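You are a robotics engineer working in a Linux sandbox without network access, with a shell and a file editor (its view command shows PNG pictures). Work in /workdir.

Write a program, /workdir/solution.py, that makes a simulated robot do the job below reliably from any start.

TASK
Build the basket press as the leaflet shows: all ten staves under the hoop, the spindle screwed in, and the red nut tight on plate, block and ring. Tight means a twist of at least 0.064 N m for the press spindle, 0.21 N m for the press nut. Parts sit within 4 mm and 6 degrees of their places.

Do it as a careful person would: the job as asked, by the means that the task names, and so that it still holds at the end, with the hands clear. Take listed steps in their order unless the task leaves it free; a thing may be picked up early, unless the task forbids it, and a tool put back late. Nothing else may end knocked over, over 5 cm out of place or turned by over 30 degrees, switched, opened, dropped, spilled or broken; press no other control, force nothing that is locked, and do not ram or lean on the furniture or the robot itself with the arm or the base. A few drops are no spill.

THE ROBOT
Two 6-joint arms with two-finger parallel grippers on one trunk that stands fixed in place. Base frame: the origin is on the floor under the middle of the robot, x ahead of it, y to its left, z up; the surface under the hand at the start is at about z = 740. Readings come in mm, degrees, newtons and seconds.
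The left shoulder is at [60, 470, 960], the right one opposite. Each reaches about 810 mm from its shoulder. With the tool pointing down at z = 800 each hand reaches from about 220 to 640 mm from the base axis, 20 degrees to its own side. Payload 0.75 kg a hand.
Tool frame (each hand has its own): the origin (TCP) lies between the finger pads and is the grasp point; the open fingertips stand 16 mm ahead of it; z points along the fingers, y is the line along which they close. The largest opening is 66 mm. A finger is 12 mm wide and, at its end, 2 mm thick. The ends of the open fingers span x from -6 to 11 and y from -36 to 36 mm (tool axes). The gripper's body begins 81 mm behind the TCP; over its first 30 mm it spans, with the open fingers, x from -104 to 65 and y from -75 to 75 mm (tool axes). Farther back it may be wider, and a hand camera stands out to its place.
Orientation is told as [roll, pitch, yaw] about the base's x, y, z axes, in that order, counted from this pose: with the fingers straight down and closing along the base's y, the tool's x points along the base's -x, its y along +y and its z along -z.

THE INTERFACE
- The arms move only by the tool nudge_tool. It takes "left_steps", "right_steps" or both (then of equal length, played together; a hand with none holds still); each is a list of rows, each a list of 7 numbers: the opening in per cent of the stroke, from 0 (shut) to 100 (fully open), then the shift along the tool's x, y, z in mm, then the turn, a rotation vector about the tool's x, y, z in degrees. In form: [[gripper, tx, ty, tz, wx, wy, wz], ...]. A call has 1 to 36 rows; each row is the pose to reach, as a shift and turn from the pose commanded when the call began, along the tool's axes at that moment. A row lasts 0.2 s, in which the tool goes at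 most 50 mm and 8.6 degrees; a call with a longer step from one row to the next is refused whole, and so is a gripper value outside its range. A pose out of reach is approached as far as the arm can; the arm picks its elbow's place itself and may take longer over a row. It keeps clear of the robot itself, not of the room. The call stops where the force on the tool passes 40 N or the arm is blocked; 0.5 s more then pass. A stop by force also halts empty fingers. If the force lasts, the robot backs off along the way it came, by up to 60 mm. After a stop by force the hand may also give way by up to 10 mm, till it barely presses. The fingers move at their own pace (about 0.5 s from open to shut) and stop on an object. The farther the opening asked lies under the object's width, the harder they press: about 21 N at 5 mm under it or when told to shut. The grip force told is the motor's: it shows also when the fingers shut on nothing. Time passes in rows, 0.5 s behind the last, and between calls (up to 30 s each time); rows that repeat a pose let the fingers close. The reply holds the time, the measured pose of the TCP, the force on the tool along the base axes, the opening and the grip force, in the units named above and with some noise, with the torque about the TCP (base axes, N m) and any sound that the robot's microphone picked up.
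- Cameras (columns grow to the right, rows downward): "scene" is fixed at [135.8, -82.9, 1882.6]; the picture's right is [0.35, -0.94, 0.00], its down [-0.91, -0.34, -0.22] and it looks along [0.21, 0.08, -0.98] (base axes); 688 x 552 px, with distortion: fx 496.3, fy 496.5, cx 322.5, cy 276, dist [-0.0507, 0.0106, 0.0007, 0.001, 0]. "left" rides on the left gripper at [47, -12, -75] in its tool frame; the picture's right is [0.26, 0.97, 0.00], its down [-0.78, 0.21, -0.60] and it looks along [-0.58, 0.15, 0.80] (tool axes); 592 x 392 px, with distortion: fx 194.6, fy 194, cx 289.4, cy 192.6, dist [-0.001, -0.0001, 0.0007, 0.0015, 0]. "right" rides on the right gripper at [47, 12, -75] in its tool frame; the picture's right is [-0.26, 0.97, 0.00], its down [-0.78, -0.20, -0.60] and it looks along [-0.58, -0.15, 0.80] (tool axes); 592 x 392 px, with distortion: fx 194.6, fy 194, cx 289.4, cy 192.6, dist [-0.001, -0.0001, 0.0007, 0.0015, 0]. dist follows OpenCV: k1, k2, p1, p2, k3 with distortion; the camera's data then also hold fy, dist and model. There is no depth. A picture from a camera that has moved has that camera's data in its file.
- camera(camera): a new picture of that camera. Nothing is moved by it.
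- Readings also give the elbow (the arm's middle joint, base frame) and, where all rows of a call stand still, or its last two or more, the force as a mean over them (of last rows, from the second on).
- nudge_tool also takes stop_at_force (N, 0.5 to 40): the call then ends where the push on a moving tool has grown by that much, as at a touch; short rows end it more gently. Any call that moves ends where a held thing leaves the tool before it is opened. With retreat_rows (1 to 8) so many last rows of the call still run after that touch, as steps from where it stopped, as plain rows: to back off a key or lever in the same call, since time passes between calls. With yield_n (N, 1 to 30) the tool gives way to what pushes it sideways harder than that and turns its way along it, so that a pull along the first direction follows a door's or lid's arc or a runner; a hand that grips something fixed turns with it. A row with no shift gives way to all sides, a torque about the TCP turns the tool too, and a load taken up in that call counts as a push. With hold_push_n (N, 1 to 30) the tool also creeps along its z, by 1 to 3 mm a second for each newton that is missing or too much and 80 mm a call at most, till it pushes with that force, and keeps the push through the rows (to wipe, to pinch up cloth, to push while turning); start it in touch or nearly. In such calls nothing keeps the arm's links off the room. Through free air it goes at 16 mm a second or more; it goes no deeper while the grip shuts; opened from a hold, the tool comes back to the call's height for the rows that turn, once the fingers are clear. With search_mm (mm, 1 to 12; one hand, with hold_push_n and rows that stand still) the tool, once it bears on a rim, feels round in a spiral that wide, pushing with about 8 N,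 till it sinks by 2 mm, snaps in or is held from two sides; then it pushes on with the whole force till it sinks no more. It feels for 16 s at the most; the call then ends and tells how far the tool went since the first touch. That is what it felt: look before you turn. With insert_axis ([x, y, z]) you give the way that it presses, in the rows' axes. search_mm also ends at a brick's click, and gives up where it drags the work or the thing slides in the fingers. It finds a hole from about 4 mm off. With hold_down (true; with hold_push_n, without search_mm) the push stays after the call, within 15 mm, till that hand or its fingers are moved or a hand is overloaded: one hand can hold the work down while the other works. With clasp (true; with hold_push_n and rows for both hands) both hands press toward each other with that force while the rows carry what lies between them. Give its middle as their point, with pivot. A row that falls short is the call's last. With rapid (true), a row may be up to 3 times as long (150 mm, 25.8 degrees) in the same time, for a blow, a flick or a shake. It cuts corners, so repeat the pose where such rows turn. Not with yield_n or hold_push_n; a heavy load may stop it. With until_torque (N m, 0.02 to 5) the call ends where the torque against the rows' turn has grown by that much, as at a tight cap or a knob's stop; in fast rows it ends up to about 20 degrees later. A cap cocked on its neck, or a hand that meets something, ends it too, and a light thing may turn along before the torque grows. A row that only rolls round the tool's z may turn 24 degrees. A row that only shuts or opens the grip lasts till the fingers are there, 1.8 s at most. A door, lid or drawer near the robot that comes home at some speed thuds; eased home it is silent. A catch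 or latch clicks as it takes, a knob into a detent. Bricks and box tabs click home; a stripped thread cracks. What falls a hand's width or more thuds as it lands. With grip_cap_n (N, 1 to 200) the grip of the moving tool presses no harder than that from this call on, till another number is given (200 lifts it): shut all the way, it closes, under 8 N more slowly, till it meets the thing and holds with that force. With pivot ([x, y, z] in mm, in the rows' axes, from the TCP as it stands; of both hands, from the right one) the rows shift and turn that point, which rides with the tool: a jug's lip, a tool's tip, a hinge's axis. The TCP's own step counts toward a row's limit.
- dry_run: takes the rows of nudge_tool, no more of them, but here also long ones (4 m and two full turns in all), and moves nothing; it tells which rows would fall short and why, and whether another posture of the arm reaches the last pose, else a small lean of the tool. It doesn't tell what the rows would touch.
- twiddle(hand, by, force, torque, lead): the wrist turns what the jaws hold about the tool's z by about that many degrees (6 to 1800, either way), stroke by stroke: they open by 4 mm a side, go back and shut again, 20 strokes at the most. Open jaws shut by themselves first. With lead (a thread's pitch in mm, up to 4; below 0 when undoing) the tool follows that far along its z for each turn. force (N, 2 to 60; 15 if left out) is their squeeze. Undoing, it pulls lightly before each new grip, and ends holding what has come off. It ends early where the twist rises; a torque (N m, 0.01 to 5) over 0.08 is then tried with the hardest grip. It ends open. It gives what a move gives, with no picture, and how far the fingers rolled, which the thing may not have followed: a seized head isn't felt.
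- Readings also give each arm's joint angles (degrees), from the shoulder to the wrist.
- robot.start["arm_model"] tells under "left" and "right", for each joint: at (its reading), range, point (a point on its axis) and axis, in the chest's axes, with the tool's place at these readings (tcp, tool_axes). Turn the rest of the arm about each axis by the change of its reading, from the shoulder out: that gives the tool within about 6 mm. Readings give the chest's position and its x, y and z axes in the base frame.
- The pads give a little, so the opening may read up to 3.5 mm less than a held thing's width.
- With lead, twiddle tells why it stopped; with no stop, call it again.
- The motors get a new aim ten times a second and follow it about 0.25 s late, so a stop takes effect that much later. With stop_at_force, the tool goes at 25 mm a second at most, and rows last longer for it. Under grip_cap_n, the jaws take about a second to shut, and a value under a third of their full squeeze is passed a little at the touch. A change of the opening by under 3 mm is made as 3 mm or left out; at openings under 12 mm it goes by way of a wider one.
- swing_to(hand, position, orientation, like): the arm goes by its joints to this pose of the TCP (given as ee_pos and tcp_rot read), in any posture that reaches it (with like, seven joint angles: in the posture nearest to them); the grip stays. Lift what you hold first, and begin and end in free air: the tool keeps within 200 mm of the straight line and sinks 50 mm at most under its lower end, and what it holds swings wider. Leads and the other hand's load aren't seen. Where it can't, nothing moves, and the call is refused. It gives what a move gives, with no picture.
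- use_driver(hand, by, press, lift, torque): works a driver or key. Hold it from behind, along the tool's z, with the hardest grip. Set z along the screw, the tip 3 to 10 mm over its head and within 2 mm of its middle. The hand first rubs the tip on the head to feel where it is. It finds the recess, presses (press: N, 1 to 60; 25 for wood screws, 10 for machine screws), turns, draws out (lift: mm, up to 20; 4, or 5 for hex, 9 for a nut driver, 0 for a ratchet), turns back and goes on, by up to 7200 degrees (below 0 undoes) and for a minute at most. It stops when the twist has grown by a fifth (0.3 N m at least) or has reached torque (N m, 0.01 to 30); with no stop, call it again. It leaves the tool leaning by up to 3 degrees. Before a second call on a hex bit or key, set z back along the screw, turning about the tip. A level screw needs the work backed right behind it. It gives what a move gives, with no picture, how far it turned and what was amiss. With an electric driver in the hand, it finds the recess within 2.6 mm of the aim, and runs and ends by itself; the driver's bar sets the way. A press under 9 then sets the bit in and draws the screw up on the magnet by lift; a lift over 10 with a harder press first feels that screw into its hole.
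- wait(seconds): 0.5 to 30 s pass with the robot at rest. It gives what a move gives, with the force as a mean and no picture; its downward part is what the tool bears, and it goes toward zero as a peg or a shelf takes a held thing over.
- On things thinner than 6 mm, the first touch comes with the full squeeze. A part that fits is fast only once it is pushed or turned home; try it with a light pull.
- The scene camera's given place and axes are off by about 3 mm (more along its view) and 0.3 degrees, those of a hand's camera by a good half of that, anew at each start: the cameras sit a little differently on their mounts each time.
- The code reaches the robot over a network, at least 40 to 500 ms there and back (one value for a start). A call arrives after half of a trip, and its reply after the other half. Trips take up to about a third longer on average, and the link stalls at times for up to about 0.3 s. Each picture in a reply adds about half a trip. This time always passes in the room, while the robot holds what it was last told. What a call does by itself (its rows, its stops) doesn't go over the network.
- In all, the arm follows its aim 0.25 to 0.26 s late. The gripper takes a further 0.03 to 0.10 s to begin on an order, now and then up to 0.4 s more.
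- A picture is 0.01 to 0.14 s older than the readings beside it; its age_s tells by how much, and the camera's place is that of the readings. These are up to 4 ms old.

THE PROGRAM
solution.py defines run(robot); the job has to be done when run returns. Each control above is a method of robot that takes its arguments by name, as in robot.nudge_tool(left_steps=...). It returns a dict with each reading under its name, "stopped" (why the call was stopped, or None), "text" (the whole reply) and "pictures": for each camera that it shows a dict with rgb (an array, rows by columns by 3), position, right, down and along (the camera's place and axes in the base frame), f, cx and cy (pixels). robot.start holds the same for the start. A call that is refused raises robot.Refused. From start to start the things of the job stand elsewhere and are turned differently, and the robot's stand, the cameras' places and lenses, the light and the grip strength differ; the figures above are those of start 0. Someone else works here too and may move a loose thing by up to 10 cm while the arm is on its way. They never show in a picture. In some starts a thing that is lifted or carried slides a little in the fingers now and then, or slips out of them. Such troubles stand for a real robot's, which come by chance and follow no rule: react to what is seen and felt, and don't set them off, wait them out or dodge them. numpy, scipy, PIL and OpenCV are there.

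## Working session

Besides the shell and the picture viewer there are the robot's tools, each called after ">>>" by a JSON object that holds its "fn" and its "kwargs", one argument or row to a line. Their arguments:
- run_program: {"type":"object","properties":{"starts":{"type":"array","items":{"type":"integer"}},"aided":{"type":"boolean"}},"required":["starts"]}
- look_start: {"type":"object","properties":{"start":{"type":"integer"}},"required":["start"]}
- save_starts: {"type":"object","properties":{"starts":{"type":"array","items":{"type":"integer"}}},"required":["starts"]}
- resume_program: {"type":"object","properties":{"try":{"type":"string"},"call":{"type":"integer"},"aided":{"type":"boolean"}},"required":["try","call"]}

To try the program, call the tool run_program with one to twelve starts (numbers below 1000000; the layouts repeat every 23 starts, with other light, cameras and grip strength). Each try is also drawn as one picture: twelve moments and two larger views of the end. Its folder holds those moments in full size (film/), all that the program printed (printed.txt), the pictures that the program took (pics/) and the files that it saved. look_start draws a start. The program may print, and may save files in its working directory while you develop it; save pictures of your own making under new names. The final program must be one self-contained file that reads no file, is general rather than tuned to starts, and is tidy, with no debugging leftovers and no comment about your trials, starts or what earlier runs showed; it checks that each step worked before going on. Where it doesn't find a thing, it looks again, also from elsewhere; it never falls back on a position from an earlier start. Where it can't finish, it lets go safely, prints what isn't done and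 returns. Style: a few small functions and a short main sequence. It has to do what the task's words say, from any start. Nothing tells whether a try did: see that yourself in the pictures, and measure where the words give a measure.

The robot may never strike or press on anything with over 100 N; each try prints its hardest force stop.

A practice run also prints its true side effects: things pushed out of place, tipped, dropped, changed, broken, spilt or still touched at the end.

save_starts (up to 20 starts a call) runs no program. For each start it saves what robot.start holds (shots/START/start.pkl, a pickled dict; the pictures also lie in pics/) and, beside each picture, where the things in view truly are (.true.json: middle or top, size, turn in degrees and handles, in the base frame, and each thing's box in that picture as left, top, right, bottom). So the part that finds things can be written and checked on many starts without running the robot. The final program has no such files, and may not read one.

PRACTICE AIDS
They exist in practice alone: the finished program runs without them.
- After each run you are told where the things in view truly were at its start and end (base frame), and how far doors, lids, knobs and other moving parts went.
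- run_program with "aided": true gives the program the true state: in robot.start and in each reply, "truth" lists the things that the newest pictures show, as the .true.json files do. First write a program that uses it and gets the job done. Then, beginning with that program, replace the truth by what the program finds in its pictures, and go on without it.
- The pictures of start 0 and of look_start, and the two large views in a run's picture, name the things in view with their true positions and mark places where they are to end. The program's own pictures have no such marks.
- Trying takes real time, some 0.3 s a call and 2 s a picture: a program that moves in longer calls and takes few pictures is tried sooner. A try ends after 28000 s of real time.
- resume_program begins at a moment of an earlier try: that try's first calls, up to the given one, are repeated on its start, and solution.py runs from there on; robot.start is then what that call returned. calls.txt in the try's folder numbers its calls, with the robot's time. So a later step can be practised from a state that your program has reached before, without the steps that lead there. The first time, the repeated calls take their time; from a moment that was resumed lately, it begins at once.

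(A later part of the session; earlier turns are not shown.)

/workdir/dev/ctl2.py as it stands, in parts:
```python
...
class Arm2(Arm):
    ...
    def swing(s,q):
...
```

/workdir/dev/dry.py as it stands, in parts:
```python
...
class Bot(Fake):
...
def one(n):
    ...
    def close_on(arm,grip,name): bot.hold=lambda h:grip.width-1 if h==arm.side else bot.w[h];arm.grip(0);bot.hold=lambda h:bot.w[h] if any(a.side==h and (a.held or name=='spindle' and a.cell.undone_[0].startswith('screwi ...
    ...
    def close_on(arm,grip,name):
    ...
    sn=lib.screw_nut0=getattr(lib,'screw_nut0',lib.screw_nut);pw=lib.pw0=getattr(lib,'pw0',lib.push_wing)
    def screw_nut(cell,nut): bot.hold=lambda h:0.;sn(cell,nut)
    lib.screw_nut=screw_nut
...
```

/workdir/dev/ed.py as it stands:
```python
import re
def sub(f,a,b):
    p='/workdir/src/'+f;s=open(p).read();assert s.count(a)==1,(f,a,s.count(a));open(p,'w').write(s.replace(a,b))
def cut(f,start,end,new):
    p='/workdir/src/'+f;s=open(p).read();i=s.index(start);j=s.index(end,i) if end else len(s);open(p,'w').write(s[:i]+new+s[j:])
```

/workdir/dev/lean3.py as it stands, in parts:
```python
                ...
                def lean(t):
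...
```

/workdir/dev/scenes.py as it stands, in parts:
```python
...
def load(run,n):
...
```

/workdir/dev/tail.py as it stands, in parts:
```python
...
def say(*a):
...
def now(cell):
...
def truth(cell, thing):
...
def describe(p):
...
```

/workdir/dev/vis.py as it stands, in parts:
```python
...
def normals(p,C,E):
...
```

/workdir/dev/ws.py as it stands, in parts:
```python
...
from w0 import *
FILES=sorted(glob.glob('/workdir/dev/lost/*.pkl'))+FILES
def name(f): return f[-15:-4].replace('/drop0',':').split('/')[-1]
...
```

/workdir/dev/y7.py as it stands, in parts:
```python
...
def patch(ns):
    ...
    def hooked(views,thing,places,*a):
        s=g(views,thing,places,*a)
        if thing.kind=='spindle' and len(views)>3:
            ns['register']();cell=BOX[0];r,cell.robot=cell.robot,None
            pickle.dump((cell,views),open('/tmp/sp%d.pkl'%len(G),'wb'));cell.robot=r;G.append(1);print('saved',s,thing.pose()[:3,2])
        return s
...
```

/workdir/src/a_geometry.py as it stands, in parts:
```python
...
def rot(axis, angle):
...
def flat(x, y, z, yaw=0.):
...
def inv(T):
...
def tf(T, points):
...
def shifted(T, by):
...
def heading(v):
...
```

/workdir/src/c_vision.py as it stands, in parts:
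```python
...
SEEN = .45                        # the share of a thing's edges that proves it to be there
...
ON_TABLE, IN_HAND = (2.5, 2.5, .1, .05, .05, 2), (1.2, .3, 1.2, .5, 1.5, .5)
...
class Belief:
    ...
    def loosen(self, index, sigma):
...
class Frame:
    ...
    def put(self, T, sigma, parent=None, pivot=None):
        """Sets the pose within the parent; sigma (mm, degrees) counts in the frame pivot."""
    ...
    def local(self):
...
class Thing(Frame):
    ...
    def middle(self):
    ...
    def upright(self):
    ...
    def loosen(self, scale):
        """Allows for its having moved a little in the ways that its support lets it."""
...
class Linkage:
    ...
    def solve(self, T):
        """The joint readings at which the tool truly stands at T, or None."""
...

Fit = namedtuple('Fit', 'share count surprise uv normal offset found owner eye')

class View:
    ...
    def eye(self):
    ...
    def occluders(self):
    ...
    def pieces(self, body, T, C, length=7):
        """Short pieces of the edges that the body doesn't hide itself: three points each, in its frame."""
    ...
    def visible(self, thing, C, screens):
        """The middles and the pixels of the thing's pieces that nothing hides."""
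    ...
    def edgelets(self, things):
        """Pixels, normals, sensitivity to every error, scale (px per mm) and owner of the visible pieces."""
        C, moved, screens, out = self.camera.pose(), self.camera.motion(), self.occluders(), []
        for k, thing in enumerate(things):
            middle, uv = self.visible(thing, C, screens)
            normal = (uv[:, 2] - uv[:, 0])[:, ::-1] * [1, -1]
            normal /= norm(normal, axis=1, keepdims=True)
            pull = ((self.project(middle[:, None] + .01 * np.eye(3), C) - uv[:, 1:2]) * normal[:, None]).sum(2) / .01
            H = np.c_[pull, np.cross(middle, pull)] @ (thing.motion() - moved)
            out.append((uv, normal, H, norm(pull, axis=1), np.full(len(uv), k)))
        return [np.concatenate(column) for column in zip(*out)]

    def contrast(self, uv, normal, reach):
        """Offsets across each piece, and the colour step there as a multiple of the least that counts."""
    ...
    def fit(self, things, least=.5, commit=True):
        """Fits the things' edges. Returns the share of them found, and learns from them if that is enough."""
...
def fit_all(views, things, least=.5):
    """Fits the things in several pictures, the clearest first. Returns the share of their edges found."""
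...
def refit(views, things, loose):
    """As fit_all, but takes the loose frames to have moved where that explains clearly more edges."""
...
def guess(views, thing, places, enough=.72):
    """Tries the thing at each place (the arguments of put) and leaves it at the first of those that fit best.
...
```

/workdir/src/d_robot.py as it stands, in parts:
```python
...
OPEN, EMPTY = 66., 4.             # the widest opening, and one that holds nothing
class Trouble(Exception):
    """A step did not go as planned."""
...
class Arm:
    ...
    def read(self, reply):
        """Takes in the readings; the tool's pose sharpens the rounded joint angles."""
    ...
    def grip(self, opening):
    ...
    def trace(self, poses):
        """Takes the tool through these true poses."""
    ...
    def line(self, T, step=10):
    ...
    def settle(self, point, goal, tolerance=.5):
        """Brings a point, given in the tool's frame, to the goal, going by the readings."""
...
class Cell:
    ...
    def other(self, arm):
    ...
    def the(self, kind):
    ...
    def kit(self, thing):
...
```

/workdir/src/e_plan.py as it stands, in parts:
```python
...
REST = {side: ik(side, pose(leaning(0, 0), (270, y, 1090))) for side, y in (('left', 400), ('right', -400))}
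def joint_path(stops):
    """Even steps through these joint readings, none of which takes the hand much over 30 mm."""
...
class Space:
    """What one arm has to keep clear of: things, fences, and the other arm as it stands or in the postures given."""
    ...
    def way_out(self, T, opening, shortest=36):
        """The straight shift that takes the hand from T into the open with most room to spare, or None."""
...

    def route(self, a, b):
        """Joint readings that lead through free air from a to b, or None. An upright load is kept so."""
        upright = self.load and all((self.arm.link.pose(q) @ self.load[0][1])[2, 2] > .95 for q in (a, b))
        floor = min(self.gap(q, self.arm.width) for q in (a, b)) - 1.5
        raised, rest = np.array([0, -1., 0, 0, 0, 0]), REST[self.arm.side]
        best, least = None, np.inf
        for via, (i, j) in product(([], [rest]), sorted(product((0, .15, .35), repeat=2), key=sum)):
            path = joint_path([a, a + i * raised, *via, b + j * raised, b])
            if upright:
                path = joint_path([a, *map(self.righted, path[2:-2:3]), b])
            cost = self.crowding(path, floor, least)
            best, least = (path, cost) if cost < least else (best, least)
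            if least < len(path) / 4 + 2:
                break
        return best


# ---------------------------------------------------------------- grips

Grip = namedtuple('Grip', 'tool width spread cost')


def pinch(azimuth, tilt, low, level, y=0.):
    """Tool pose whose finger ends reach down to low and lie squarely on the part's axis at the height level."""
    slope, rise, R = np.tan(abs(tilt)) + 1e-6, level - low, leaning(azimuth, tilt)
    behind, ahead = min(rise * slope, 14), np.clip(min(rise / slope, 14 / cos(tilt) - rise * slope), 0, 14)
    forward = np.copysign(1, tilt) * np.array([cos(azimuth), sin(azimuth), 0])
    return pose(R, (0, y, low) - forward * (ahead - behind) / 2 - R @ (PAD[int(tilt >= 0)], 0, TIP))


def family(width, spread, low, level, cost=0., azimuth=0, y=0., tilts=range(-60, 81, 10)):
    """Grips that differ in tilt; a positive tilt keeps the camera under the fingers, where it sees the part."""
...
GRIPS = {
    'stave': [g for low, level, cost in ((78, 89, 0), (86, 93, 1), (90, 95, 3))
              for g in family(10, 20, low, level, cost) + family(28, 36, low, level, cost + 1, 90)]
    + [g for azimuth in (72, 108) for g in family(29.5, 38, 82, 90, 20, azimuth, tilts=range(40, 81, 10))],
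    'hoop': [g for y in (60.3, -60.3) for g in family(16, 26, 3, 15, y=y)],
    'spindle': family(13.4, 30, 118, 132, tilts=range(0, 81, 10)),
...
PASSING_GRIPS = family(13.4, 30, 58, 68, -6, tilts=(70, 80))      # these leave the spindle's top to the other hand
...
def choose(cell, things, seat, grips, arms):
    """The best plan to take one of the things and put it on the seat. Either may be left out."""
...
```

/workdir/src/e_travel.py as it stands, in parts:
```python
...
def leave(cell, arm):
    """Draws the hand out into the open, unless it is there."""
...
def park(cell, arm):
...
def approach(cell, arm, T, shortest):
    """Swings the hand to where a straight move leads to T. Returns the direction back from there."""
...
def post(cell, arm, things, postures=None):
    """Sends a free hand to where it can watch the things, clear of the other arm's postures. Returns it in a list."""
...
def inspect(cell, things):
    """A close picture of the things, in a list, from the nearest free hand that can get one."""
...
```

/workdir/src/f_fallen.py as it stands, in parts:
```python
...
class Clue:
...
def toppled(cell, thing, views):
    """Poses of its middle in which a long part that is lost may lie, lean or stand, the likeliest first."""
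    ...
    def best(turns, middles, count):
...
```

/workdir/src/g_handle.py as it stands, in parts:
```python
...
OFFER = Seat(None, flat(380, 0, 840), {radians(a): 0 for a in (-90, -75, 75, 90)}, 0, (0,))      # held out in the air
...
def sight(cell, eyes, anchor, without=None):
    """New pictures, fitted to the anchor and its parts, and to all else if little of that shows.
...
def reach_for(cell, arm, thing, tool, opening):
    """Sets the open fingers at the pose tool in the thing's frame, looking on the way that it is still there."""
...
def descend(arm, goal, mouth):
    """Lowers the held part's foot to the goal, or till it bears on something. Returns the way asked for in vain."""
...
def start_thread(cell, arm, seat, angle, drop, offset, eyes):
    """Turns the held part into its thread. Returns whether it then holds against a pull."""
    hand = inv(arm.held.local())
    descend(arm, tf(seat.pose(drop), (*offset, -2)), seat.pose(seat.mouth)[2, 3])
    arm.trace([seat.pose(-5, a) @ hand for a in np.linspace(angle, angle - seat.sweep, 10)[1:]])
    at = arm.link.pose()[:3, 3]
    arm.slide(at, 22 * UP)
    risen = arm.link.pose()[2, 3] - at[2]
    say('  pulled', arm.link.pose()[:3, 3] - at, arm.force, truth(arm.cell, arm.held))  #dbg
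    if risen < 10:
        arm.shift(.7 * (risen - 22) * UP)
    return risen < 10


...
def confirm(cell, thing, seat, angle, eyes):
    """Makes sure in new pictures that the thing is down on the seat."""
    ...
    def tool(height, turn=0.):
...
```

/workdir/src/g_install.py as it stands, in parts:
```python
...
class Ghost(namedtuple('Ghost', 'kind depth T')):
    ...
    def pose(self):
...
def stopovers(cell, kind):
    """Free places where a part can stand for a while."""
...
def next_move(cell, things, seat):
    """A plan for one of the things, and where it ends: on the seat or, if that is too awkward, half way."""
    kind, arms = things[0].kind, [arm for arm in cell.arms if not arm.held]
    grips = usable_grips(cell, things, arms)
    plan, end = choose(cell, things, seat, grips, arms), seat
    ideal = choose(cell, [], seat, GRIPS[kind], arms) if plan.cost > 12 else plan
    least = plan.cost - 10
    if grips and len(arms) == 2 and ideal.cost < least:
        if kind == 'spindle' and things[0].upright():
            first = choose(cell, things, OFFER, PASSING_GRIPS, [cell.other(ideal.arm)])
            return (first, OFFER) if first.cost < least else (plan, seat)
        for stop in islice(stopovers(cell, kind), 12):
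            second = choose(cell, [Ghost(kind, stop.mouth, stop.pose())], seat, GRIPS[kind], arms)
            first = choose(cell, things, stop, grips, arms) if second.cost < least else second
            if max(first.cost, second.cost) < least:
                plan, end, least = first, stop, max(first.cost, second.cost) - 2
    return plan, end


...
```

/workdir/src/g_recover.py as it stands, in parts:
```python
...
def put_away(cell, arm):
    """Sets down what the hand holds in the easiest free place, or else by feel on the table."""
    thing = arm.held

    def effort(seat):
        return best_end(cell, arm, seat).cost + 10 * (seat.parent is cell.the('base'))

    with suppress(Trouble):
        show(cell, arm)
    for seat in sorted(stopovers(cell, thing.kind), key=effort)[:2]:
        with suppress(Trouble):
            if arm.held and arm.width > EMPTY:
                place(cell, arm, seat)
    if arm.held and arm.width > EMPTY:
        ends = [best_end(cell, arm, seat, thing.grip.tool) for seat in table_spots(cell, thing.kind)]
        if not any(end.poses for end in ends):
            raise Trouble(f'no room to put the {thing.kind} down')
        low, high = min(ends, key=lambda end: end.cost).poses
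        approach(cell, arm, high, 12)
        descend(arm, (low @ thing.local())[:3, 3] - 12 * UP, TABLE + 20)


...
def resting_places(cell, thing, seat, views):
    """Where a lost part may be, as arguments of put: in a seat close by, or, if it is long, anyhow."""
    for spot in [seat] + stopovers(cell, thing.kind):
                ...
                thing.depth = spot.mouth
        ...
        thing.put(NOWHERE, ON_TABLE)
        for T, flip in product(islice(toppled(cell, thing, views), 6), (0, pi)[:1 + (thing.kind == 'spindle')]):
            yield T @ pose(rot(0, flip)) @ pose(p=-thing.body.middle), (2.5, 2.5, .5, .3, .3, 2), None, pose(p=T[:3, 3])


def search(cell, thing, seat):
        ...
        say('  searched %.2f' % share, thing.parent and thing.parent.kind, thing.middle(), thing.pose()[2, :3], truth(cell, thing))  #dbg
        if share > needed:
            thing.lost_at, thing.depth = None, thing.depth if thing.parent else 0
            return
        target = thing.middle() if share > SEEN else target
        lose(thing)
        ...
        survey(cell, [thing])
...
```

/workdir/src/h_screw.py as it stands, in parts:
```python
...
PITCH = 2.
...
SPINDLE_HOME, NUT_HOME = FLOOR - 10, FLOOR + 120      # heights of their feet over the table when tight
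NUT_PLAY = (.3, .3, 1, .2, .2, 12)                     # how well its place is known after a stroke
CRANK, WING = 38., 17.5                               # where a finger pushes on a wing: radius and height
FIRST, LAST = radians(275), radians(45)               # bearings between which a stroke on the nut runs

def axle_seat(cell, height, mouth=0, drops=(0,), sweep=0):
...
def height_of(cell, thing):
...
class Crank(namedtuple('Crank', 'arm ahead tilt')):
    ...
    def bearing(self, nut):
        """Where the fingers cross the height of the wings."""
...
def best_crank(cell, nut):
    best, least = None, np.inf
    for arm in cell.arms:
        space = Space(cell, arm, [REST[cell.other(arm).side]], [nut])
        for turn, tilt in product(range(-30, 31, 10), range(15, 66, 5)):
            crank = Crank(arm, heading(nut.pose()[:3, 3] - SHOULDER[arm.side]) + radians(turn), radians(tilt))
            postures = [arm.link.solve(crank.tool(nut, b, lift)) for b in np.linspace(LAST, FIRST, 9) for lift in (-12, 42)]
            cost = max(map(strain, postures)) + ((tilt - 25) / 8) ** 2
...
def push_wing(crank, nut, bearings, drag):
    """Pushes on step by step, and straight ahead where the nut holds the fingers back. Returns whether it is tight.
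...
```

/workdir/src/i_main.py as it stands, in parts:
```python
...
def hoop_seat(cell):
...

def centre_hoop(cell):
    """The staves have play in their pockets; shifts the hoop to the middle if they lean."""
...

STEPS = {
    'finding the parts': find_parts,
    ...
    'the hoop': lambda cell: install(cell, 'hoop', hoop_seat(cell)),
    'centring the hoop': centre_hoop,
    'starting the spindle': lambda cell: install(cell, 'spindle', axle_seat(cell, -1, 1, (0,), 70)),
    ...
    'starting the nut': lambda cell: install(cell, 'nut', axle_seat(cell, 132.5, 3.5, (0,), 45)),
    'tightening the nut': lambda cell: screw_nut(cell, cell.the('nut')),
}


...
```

View /workdir/view/a.png

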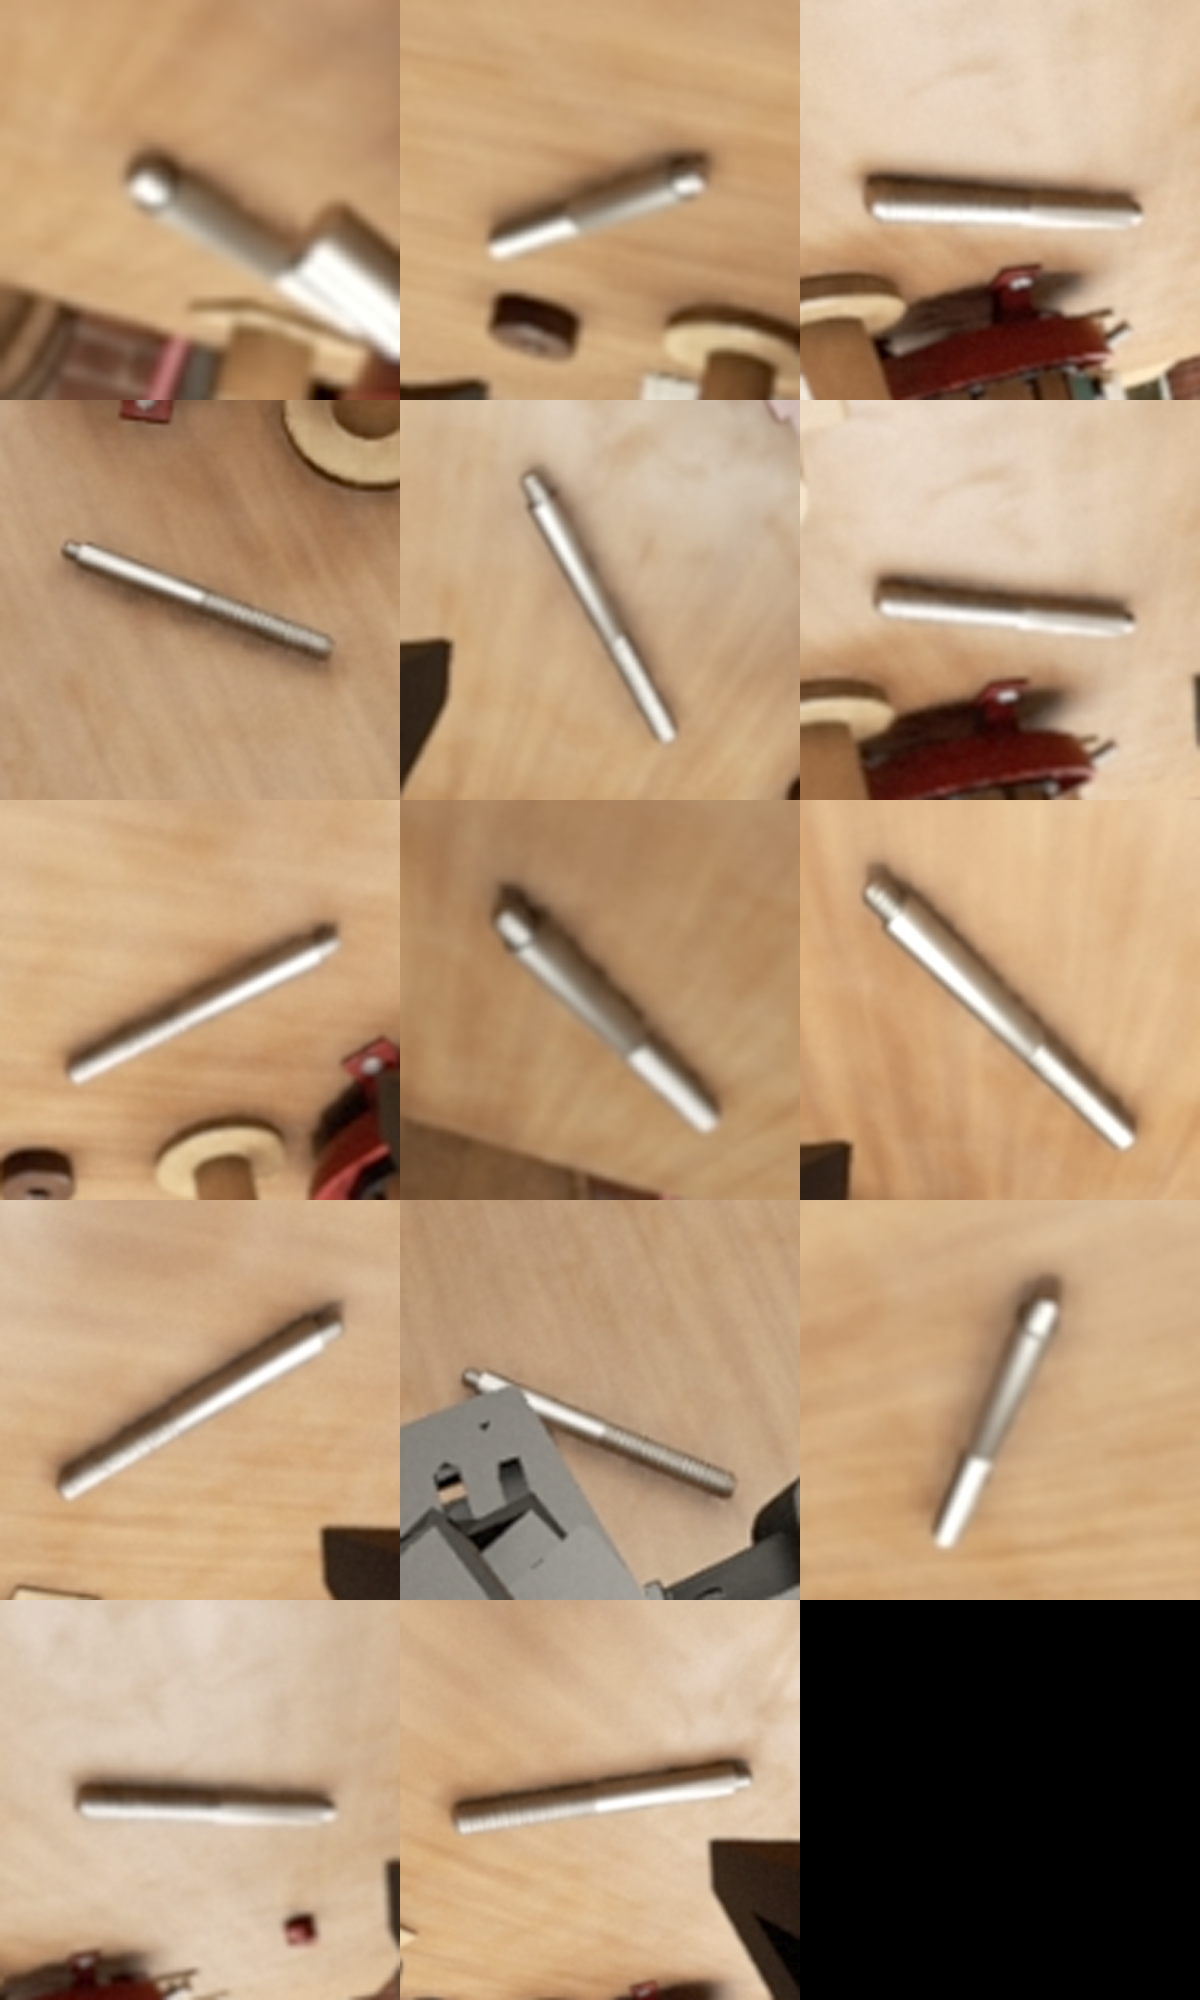

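```bash
cd /workdir && export OMP_NUM_THREADS=1 OPENBLAS_NUM_THREADS=1 && cat > dev/y8.py <<'E'
from scenes import *
import lib
FL=pose(rot(0,pi),(0,0,146))
for i in range(4):
    cell,views=pickle.load(open('/tmp/sp%d.pkl'%i,'rb'));t=cell.the('spindle');b=cell.belief;x,P=b.x,b.P;T=t.pose()
    if T[0,2]<0: T=T@FL
    for start in (np.eye(4),FL):
      for dz in (-2,2):
        b.x,b.P=x,P;A=T@start@pose(p=(0,0,dz));t.put(A,(2,2,2,.3,.3,1),None,pose(p=tf(A,t.body.middle)));fit_all(views,[t])
        eyes=[(v,v.last.eye) for v in views if v.fit([t],commit=False)]
        A=t.pose()@start;res=[]
        for F in (np.eye(4),FL):
            tot=[]
            for v,C in eyes:
                t.put(A@F,ON_TABLE);m,uv=v.visible(t,C,v.occluders());z=tf(inv(A@F),m)[:,2];uv=uv[z<9.5]
                if not len(uv): tot.append(0);continue
                n=(uv[:,2]-uv[:,0])[:,::-1]*[1,-1];n/=norm(n,axis=1,keepdims=True)
                s=v.contrast(uv,n,1)[1][:,1:-1].max(1);tot.append((s/(s+4)).mean())
            res.append(np.array(tot))
        print(i,(res[0]-res[1]).round(2),'%.2f'%(res[0]-res[1]).sum())
E
python3 dev/y8.py
```

```text
0 [ 0.2   0.6   0.01  0.07  0.01  0.16 -0.03] 1.02
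0 [ 0.23  0.58 -0.05  0.2   0.04  0.16 -0.06] 1.11
0 [ 0.13  0.6  -0.01  0.17  0.14  0.12 -0.06] 1.09
0 [ 0.19  0.57  0.08  0.13 -0.01  0.1  -0.03] 1.03
1 [ 0.18  0.53 -0.02  0.1  -0.15  0.16 -0.    0.19  0.16 -0.07  0.07  0.12 -0.07  0.05] 1.25
1 [ 0.19  0.53  0.01  0.1  -0.01  0.16  0.    0.2   0.14 -0.04  0.11  0.13 -0.08  0.05] 1.48
1 [ 0.21  0.59  0.09  0.15 -0.02  0.16 -0.08  0.22  0.15  0.08  0.11  0.06 -0.05  0.07] 1.75
1 [ 0.15  0.57  0.09  0.16 -0.13  0.11 -0.07  0.16  0.16 -0.04  0.12  0.1  -0.12  0.04] 1.29
2 [0.47 0.15 0.28 0.25 0.32 0.06 0.23] 1.76
2 [0.34 0.24 0.27 0.28 0.34 0.09 0.24] 1.80
2 [-0.01  0.37  0.17  0.28  0.35  0.04  0.2 ] 1.39
2 [ 0.15  0.05 -0.07  0.16  0.23 -0.13 -0.08] 0.31
3 [ 0.22  0.23 -0.1   0.05  0.03 -0.11 -0.18  0.25 -0.   -0.15  0.06  0.06 -0.09  0.04] 0.30
3 [ 0.37  0.19  0.07  0.01  0.11 -0.11 -0.07  0.42  0.05 -0.06  0.04  0.05 -0.12  0.03] 0.98
3 [ 0.44  0.19 -0.11 -0.05  0.08 -0.11 -0.07  0.42 -0.   -0.1   0.08  0.03 -0.14  0.05] 0.71
3 [ 0.21  0.22 -0.1   0.09  0.06 -0.11 -0.2   0.24  0.   -0.15  0.02  0.05 -0.14  0.08] 0.26
```

```bash
cd /workdir && export OMP_NUM_THREADS=1 OPENBLAS_NUM_THREADS=1 && cat > /tmp/e1.py <<'E'
import sys;sys.path.insert(0,'/workdir/dev')
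from ed import *
# stub test
sub('c_vision.py','''            normal = (uv[:, 2] - uv[:, 0])[:, ::-1] * [1, -1]
            normal /= norm(normal, axis=1, keepdims=True)
''','''            normal = normals(uv)
''')
sub('c_vision.py','''Fit = namedtuple(''','''def normals(pieces):
    across = (pieces[:, 2] - pieces[:, 0])[:, ::-1] * [1, -1]
    return across / norm(across, axis=1, keepdims=True)


Fit = namedtuple(''')
open('/workdir/src/f_fallen.py','a').write('''

def tell_ends(views, spindle):
    """Of the two ways round that the spindle may lie, takes that in which the stub at its foot shows best."""
    eyes = [(view, view.last.eye) for view in views if view.fit([spindle], commit=False)]

    def sharpness(rest):
        spindle.rest, total = rest, 0
        for view, eye in eyes:
            middles, uv = view.visible(spindle, eye, view.occluders())
            stub = uv[tf(inv(spindle.pose()), middles)[:, 2] < 9.5]
            if len(stub):
                step = view.contrast(stub, normals(stub), 1)[1][:, 1:-1].max(1)
                total += np.mean(step / (step + 4))
        return total

    spindle.rest = max([spindle.rest, spindle.rest @ pose(rot(0, pi), 2 * spindle.body.middle)], key=sharpness)
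''')
sub('g_recover.py','''        for T, flip in product(islice(toppled(cell, thing, views), 6), (0, pi)[:1 + (thing.kind == 'spindle')]):
            yield T @ pose(rot(0, flip)) @ pose(p=-thing.body.middle), (2.5, 2.5, .5, .3, .3, 2), None, pose(p=T[:3, 3])
''','''        for T in islice(toppled(cell, thing, views), 6):
            yield T @ pose(p=-thing.body.middle), (2.5, 2.5, .5, .3, .3, 2), None, pose(p=T[:3, 3])
''')
sub('g_recover.py','''        if share > needed:
''','''        if share > needed:
            if thing.kind == 'spindle' and not thing.upright():
                tell_ends(views, thing)
''')
# detour
sub('e_plan.py','''    def route(self, a, b):
        """Joint readings that lead through free air from a to b, or None. An upright load is kept so."""
''','''    def swing(self, a, b):
        """Joint readings that lead through free air from a to b, or None. An upright load is kept so."""
''')
sub('e_plan.py','''            if least < len(path) / 4 + 2:
                break
        return best
''','''            if least < len(path) / 4 + 2:
                break
        return best

    def lead_out(self, q):
        """Joint readings that go straight on from q, far out into the open."""
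        T = self.arm.link.pose(q)
        out = self.way_out(T, self.arm.width, 80)
        stops = [] if out is None else [self.arm.link.solve(shifted(T, share * out)) for share in (.5, 1)]
        return [q] + [stop for stop in stops if stop is not None]

    def route(self, a, b):
        """As swing, but with straight stretches at both ends if there is no other way."""
        if (path := self.swing(a, b)) is not None:
            return path
        first, last = self.lead_out(a), self.lead_out(b)
        path = self.swing(first[-1], last[-1])
        return None if path is None else joint_path([*first, *path, *last[::-1]])
''')
# spindle
cut('g_install.py',"    if grips and len(arms) == 2 and ideal.cost < least:","        for stop in islice","""    if grips and len(arms) == 2 and ideal.cost < least:
        if kind == 'spindle':
            low = PASSING_GRIPS if things[0].upright() else [grip for grip in grips if grip.tool[2, 3] < 75]
            first, holder = choose(cell, things, OFFER, low, [cell.other(ideal.arm)]), stopovers(cell, kind)[0]
            if first.cost < least:
                return first, OFFER
            first = plan if things[0].upright() else choose(cell, things, holder, grips, arms)
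            return (first, holder) if first.cost < least else (plan, seat)
""")
# jolt
sub('g_handle.py','''    descend(arm, tf(seat.pose(drop), (*offset, -2)), seat.pose(seat.mouth)[2, 3])
''','''    with suppress(Trouble):                       # a thread may take with a jolt that stops the arm
        descend(arm, tf(seat.pose(drop), (*offset, -2)), seat.pose(seat.mouth)[2, 3])
''')
# put_away
sub('g_recover.py','''    """Sets down what the hand holds in the easiest free place, or else by feel on the table."""''','''    """Sets down what the hand holds in the easiest free place, else where it belongs, else by feel on the table."""''')
sub('g_recover.py','''    for seat in sorted(stopovers(cell, thing.kind), key=effort)[:2]:
''','''    for seat in sorted(stopovers(cell, thing.kind), key=effort)[:2] + [cell.work.seat] * (cell.work.seat is not OFFER):
''')
E
python3 /tmp/e1.py; grep -n "OFFER" src/*.py | cut -c1-170
```

```text
src/g_handle.py:4:OFFER = Seat(None, flat(380, 0, 840), {radians(a): 0 for a in (-90, -75, 75, 90)}, 0, (0,))      # held out in the air
src/g_handle.py:207:    end = best_end(cell, arm, OFFER._replace(angles=evenly(24)))
src/g_install.py:55:            first, holder = choose(cell, things, OFFER, low, [cell.other(ideal.arm)]), stopovers(cell, kind)[0]
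src/g_install.py:57:                return first, OFFER
src/g_install.py:104:        if end is OFFER:
src/g_recover.py:28:    for seat in sorted(stopovers(cell, thing.kind), key=effort)[:2] + [cell.work.seat] * (cell.work.seat is not OFFER):
src/g_recover.py:43:        if arm.held and arm.width > EMPTY and (cell.work.seat is OFFER or not cell.work.seat.under(arm.held)):
```

```bash
cd /workdir && export OMP_NUM_THREADS=1 OPENBLAS_NUM_THREADS=1 && python3 dev/o.py 044_start48 845 960 'down \[' | cut -c1-200 | tail -42
```

```text
849 base 16 .49* .47 .61* l123 | guess nut .89* | entry 247 height 10.4
854 base 16 .50* .57 .56 l138 | guess nut .79* | entry 247 height 8.8
859 base 16 .49* .54 .56 l140 | guess nut .87* | entry 245 height 7.8
864 base 16 .52* .65* l143 | guess nut .88* | entry 249 height 7.5
869 base 16 .57* .60 l143 | guess nut .89* | entry 247 height 6.3
874 base 16 .58* .63 l145 | guess nut .85* | entry 247 height 5.2
879 base 16 .63* .63 l147 | guess nut .88* | entry 247 height 4.6
884 base 16 .65* .63 l145 | guess nut .87* | entry 246 height 3.7
889 base 16 .64* .64 l149 | guess nut .84* | entry 248 height 2.8
906 base 16 .62* .64 l158 | guess nut .86* | entry 247 height 1.9
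923 base 16 .67* .64 l155 | guess nut .85* | entry 247 height 0.9
938 push 45 lag 12 9.5 net 4.3
940 base 16 .59* .57 l175 | guess nut .81* | entry 258 height 0.2
944 push 225 lag 14 8.4 net 2.3
945 push 210 lag 22 9.4 net 3.7
946 push 210 lag 16 10.1 net 4.7
947 push 195 lag 31 7.0 net 4.7
948 push 195 lag 27 10.5 net 5.3
949 push 195 lag 21 10.9 net 6.2
950 push 195 lag 17 10.3 net 6.2
951 push 180 lag 36 -0.9 net 6.2
952 push 180 lag 36 6.6 net 6.2
953 push 180 lag 34 11.3 net 6.6
954 push 180 lag 30 12.4 net 8.0
955 push 180 lag 26 11.9 net 8.1
956 push 180 lag 24 12.5 net 8.9
957 push 180 lag 21 13.3 net 10.1
959 base 16 .54* .54 .56 l302 | guess nut .42* .46 | nut 1 .42* .45 .47 l33 | placed [0 0 0 0 0 -0] | TROUBLE the nut is not in its place
960 TROUBLE neither hand can turn the nut | TROUBLE neither hand can turn the nut | TROUBLE neither hand can turn the nut | TROUBLE neither hand can turn the nut | TROUBLE neither hand can turn the nu
```

```bash
cd /workdir && export OMP_NUM_THREADS=1 OPENBLAS_NUM_THREADS=1 && cat > dev/y6.py <<'E'
from scenes import *
import glob,os
for run in sys.argv[1:]:
    L=open('/workdir/runs/%s/o.txt'%run).read();out=[]
    for m in re.finditer(r"(\d+) STEP \['(.*?)'\]",L):
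        if 'stave' in m[2] or m[2]=='the hoop': continue
        out.append('%s %s'%(m[2].split()[0][:4]+m[2].split()[-1][:5],load(run,int(m[1])).the('hoop').local()[:2,3].round(1)))
    print(run,*out)
E
python3 dev/y6.py 044_start59 044_start56 044_start55 037_start27 037_start25
```

```text
044_start59 centhoop [-1.1 -1.4] starspind [-1.1 -1.4] screin [-2.  -1.5] theplate [-2.2 -1.7] theblock [-2.6 -1.5] thering [-3.1 -1.3] starnut [-2.9 -1.1] tighnut [-3.2 -1.5]
044_start56 centhoop [-0.7 -0.8] starspind [-0.7 -0.8]
044_start55 centhoop [ 1.  -0.1] starspind [ 1.  -0.1] screin [ 0.2 -0. ] theplate [ 0.4 -0.1] theblock [ 0.2 -0.3] thering [ 0.6 -0.5] starnut [ 0.6 -0.8] tighnut [ 0.9 -1.8]
037_start27 centhoop [ 0.4 -0. ] starspind [ 0.4 -0. ] screin [-1.1  0.3] theplate [-1.   0.2] theblock [-1.1 -0.3] thering [-1.2 -0.2] starnut [-1. -0.] tighnut [-0.9 -0.5]
037_start25 centhoop [ 1.2 -1.3] starspind [ 1.2 -1.3] screin [ 1.4 -1.1] theplate [ 1.4 -1.1] theblock [ 1.4 -1.5] thering [ 1.3 -1.7] starnut [ 1.2 -1.7] tighnut [ 1.5 -1.7]
```

```bash
cd /workdir && export OMP_NUM_THREADS=1 OPENBLAS_NUM_THREADS=1 && cat > /tmp/e2.py <<'E'
import sys;sys.path.insert(0,'/workdir/dev')
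from ed import *
sub('h_screw.py','''    best, least = None, np.inf
    for arm in cell.arms:
        space = Space(cell, arm, [REST[cell.other(arm).side]], [nut])''','''    best, least, lifts = None, np.inf, (NUT_HOME - height_of(cell, nut), ABOVE)
    for arm in cell.arms:
        space = Space(cell, arm, [REST[cell.other(arm).side]], [nut])''')
sub('h_screw.py','for lift in (-12, 42)]','for lift in lifts]')
sub('h_screw.py','''FIRST, LAST = radians(275)''','''ABOVE = 42.                                           # how high the fingers are lifted to pass over the wings
FIRST, LAST = radians(275)''')
cut('h_screw.py','def screw_nut(',None,'''def find_wing(cell, crank, nut):
    """Looks at the nut. Returns the bearing at which the fingers go down behind a wing, and the way left to screw."""
    base = cell.the('base')
    places = [(nut.local() @ flat(0, 0, 0, a), NUT_PLAY, base) for a in radians(range(0, 180, 20))]
    if guess(sight(cell, [crank.arm], base, nut)[0], nut, places, .65) < SEEN:
        raise Trouble('the nut is not where it was')
    entry = FIRST - (FIRST - radians(40) + crank.ahead - heading(nut.pose()[:, 0])) % pi
    say('  entry %.0f height %.1f' % (np.degrees(entry), height_of(cell, nut) - NUT_HOME), truth(cell, nut))  #dbg
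    return entry, height_of(cell, nut) - NUT_HOME


def screw_nut(cell, nut):
    """Pushes the nut's wings round, half a turn a stroke, till it is down and tight."""
    crank, base, tight = best_crank(cell, nut), cell.the('base'), False
    arm, steps, drag = crank.arm, np.arange(LAST, FIRST, radians(15))[::-1], {0: 7., 2 * pi: 7.}
    say('crank', arm.side, np.degrees(crank[1:]), now(cell))  #dbg
    park(cell, cell.other(arm))
    leave(cell, arm)
    arm.grip(0)
    approach(cell, arm, crank.tool(nut, LAST, ABOVE), 6)
    arm.line(crank.tool(nut, LAST, ABOVE))
    for _ in range(24):
        entry, height = find_wing(cell, crank, nut)
        loose, bearings = height > 3.5, steps[steps < entry - .05]
        if tight and not loose:
            return
        arm.trace([crank.tool(nut, bearing, ABOVE) for bearing in np.linspace(LAST, entry, 9)]
                  + [crank.tool(nut, entry, lift) for lift in np.linspace(ABOVE, 0, 4)[1:]])
        if loose:
            arm.trace([crank.tool(nut, bearing) for bearing in bearings[:-1]])
        tight = push_wing(crank, nut, bearings[-1:] if loose else bearings, drag)
        finger = crank.bearing(nut)
        back = min(finger + .25, FIRST)
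        arm.trace([crank.tool(nut, back, lift) for lift in np.linspace(0, ABOVE, 4)]
                  + [crank.tool(nut, bearing, ABOVE) for bearing in np.linspace(back, LAST, 9) if tight])
        yaw = crank.ahead + finger - radians(18) - heading(base.pose()[:, 0])
        nut.put(flat(0, 0, NUT_HOME + max(height - PITCH / 2, 0), yaw), NUT_PLAY, base)
    raise Trouble('the nut is not tight')
''')
cut('i_main.py','def centre_hoop(','STEPS = {','''def centre_hoop(cell, limit):
    """The staves have play in their pockets; shifts the hoop to the middle if they lean."""
    hoop = cell.the('hoop')
    for _ in range(3):
        if norm(hoop.local()[:2, 3]) < limit:
            return
        _, arm, grip, take, _ = choose(cell, [hoop], None, GRIPS['hoop'], cell.arms)
        if arm is None:
            break
        reach_for(cell, arm, *take.choice, grip.spread)
        close_on(arm, grip, 'hoop')
        arm.settle(np.zeros(3), arm.link.pose()[:3, 3] + hoop_seat(cell).pose()[:3, 3] - hoop.pose()[:3, 3])
        arm.grip(grip.spread)
        leave(cell, arm)
        for thing in cell.fitted:
            thing.loosen(1)
        confirm(cell, hoop, hoop_seat(cell), 0, [arm] + post(cell, cell.other(arm), [hoop]))
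    if norm(hoop.local()[:2, 3]) > 4:
        print('The hoop may sit too far off the middle.')


def look_over(cell):
    """Looks at the finished press, and puts the hoop right if it has shifted."""
    base = cell.the('base')
    for thing in cell.fitted:
        thing.loosen(.5)
    if refit(inspect(cell, [cell.the('hoop'), base]), cell.kit(base), [arm.link for arm in cell.arms]) < SEEN:
        raise Trouble('the press does not look as it should')
    say('  hoop', cell.the('hoop').local()[:3, 3], truth(cell, cell.the('hoop')))  #dbg
    centre_hoop(cell, 3)


''')
sub('i_main.py',"'centring the hoop': centre_hoop,","'centring the hoop': lambda cell: centre_hoop(cell, 2.4),")
sub('i_main.py',"""cell.the('nut')),
}""","""cell.the('nut')),
    'the last look': look_over,
}""")
E
python3 /tmp/e2.py; python3 dev/y1.py 2>&1 | grep -c None; cat > dev/y2.py <<'E'
from scenes import *
cell=load('044_start56',574)
for arm in cell.arms: arm.link.q=REST[arm.side].copy();arm.opening=arm.width=OPEN
sp=cell.the('spindle');seat=axle_seat(cell,-1,1,(0,),70)
p,e=next_move(cell,[sp],seat);print(describe(p),e is OFFER,e.pose()[:3,3])
cell=load('044_start56',461);print(len(Space(cell,cell.arms[1]).route(cell.arms[1].q,REST['right'])))
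cell=load('044_start48',959);print(best_crank(cell,cell.the('nut'))[1:])
E
python3 dev/y2.py; cat dev/dry.py | head -30; (time python3 dev/dry.py 2 16) 2>&1 | tail
```

```text
1
R9/w13/t60/z71/d0 True [380.   0. 840.]
44
(np.float64(-0.7469609588048057), np.float64(0.6108652381980153))
"whole job on the kinematic stand-in, with perfect vision: dry.py starts"
import lib,os,time,io
from lib import *
from fake import Fake
from sv import load
os.makedirs('/tmp/fake',exist_ok=True)
WIDTH=lambda:0
class Bot(Fake):
    def nudge_tool(s,until_torque=None,**k):
        r=super().nudge_tool(**k);s.strokes=getattr(s,'strokes',0)+bool(until_torque)
        return r
def one(n):
    d=f'/tmp/fake/{n}';os.makedirs(d,exist_ok=True);os.chdir(d);lib.OUT.clear();bot=Bot(n)
    sys.modules['lib']=lib
    P=json.load(open('/workdir/dev/places.json'))[str(n)]
    def find(cell,thing,views): thing.put(flat(*P[thing.kind][:2],740,P[thing.kind][2]),ON_TABLE);return True
    lib.find=find;lib.print=lambda *a,**k:print(*a,**k) if k or a[0].startswith(('Trouble','Not done')) else None;lib.guess=lambda v,t,places,*a:(t.put(*next(iter(places))),1.)[1];lib.refit=lambda *a:1.;lib.mark=lambda *a:''
    def close_on(arm,grip,name): bot.hold=lambda h:grip.width-1 if h==arm.side else bot.w[h];arm.grip(0);bot.hold=lambda h:bot.w[h] if any(a.side==h and (a.held or name=='spindle' and a.cell.undone_[0].startswith('screwing')) for a in arm.cell.arms) or bot.fresh(h) else 0.
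    bot.hold=lambda h:0.
    def close_on(arm,grip,name):
        arm.grip(0);bot.w[arm.side]=arm.width=grip.width-1;bot.hold=lambda h:bot.w[h]
    lib.close_on=close_on
    st=lib.start_thread0=getattr(lib,'start_thread0',lib.start_thread)
    def start_thread(cell,arm,seat,angle,*a):
        st(cell,arm,seat,angle,*a);arm.line(seat.pose(0,angle-seat.sweep)@inv(arm.held.local()));return True
    lib.start_thread=start_thread
    sn=lib.screw_nut0=getattr(lib,'screw_nut0',lib.screw_nut);pw=lib.pw0=getattr(lib,'pw0',lib.push_wing)
    def screw_nut(cell,nut): bot.hold=lambda h:0.;sn(cell,nut)
    lib.screw_nut=screw_nut
    lib.push_wing=lambda crank,nut,*b:pw(crank,nut,*b) or height_of(crank.arm.cell,nut)<NUT_HOME+.1
2 calls 655 cpu 83 #0  L10e/t50 #4  L4e/t20 #3  L2/t20 #1  L1/t30 #2  L2/t20 #9  L2/t20>485,35 R4/t50 #8  L2/t20>485,35 R2/t40 #7  L2/t40 #6  L1/t30 #5  L2/t20 hoop R10/w16/t40/d8 spindle R2/w13/t70>380,0 spindle L1/w13/t40 strokes left 100 L0/w13/t40 plate R9/w42/t50/d28 block R7/w52/t40/d3 ring R7/w36/t40/d8 nut L2/w30/t30 crank left [-42.07  40.  ]
16 calls 742 cpu 99 #0  L8/t50>639,20 R41/w30/t60 #3  L5e/t40 #4  L12e/t30/d9 #1  L8/t50 #2  L5/t40/d5 #9  L8/t50/d9>537,-13 R5/t50 #7  L5/t40>548,-46 R4e/t40 #8  L8/t50/d9>537,-13 R5/t40/d5 #5  L9/t50/d9 #6  L11/t50/d9 hoop R10/w16/t40/d8 spindle R5/w13/t50 strokes right 70 R0/w13/t50 plate R8/w42/t50/d28 block R4/w52/t40/d3 ring R10/w36/t40/d8 nut L10/w30/t50 crank right [40.57 55.  ]

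real	3m2.925s
user	3m2.554s
sys	0m0.308s
```

```bash
cd /workdir && sed -i 's/\[arm.link for arm in cell.arms\]) < SEEN:/[arm.link for arm in cell.arms]) < SEEN - .1:/' src/i_main.py && cat > dev/x_centre.py <<'E'
_centre = centre_hoop


def centre_hoop(cell, limit):
    if limit == 3:
        cell.limit = getattr(cell, 'limit', 0) + 1
        hoop = cell.the('hoop')
        say('FORCED', hoop.local()[:2, 3])
        limit = max(norm(hoop.local()[:2, 3]) - .01, 0) if cell.limit == 1 else 3
    _centre(cell, limit)
E
tail -25 dev/tail.py; EXTRA=dev/x_centre.py python3 dev/build.py
```

```text
                p['tag'] = (cam, s.n)
            s.log.append((s.n, name, k, {**r, 'pictures': {c: {**p, 'rgb': None} for c, p in r.get('pictures', {}).items()}}))
            odd = [l for l in r.get('text', '').split('\n') if l and not l.startswith(('left', 'right', 'time', 'chest', 'taken', 'stops so far'))]
            if odd or r.get('stopped'):
                say('  REPLY', name, r.get('stopped'), [l for l in odd if l != r.get('stopped')])
            return r
        return call

    def save(s):
        pickle.dump(s.log, open('log.pkl', 'wb'))


job = run


def run(robot):
    LOG[:] = [Log(robot)]
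    try:
        job(LOG[0])
    except Exception:
        say(traceback.format_exc())
        raise
    finally:
        say('END t=%.0f cpu=%.0f' % (LOG[0].time, time.process_time()))
        LOG[0].save()
2445 lines
```

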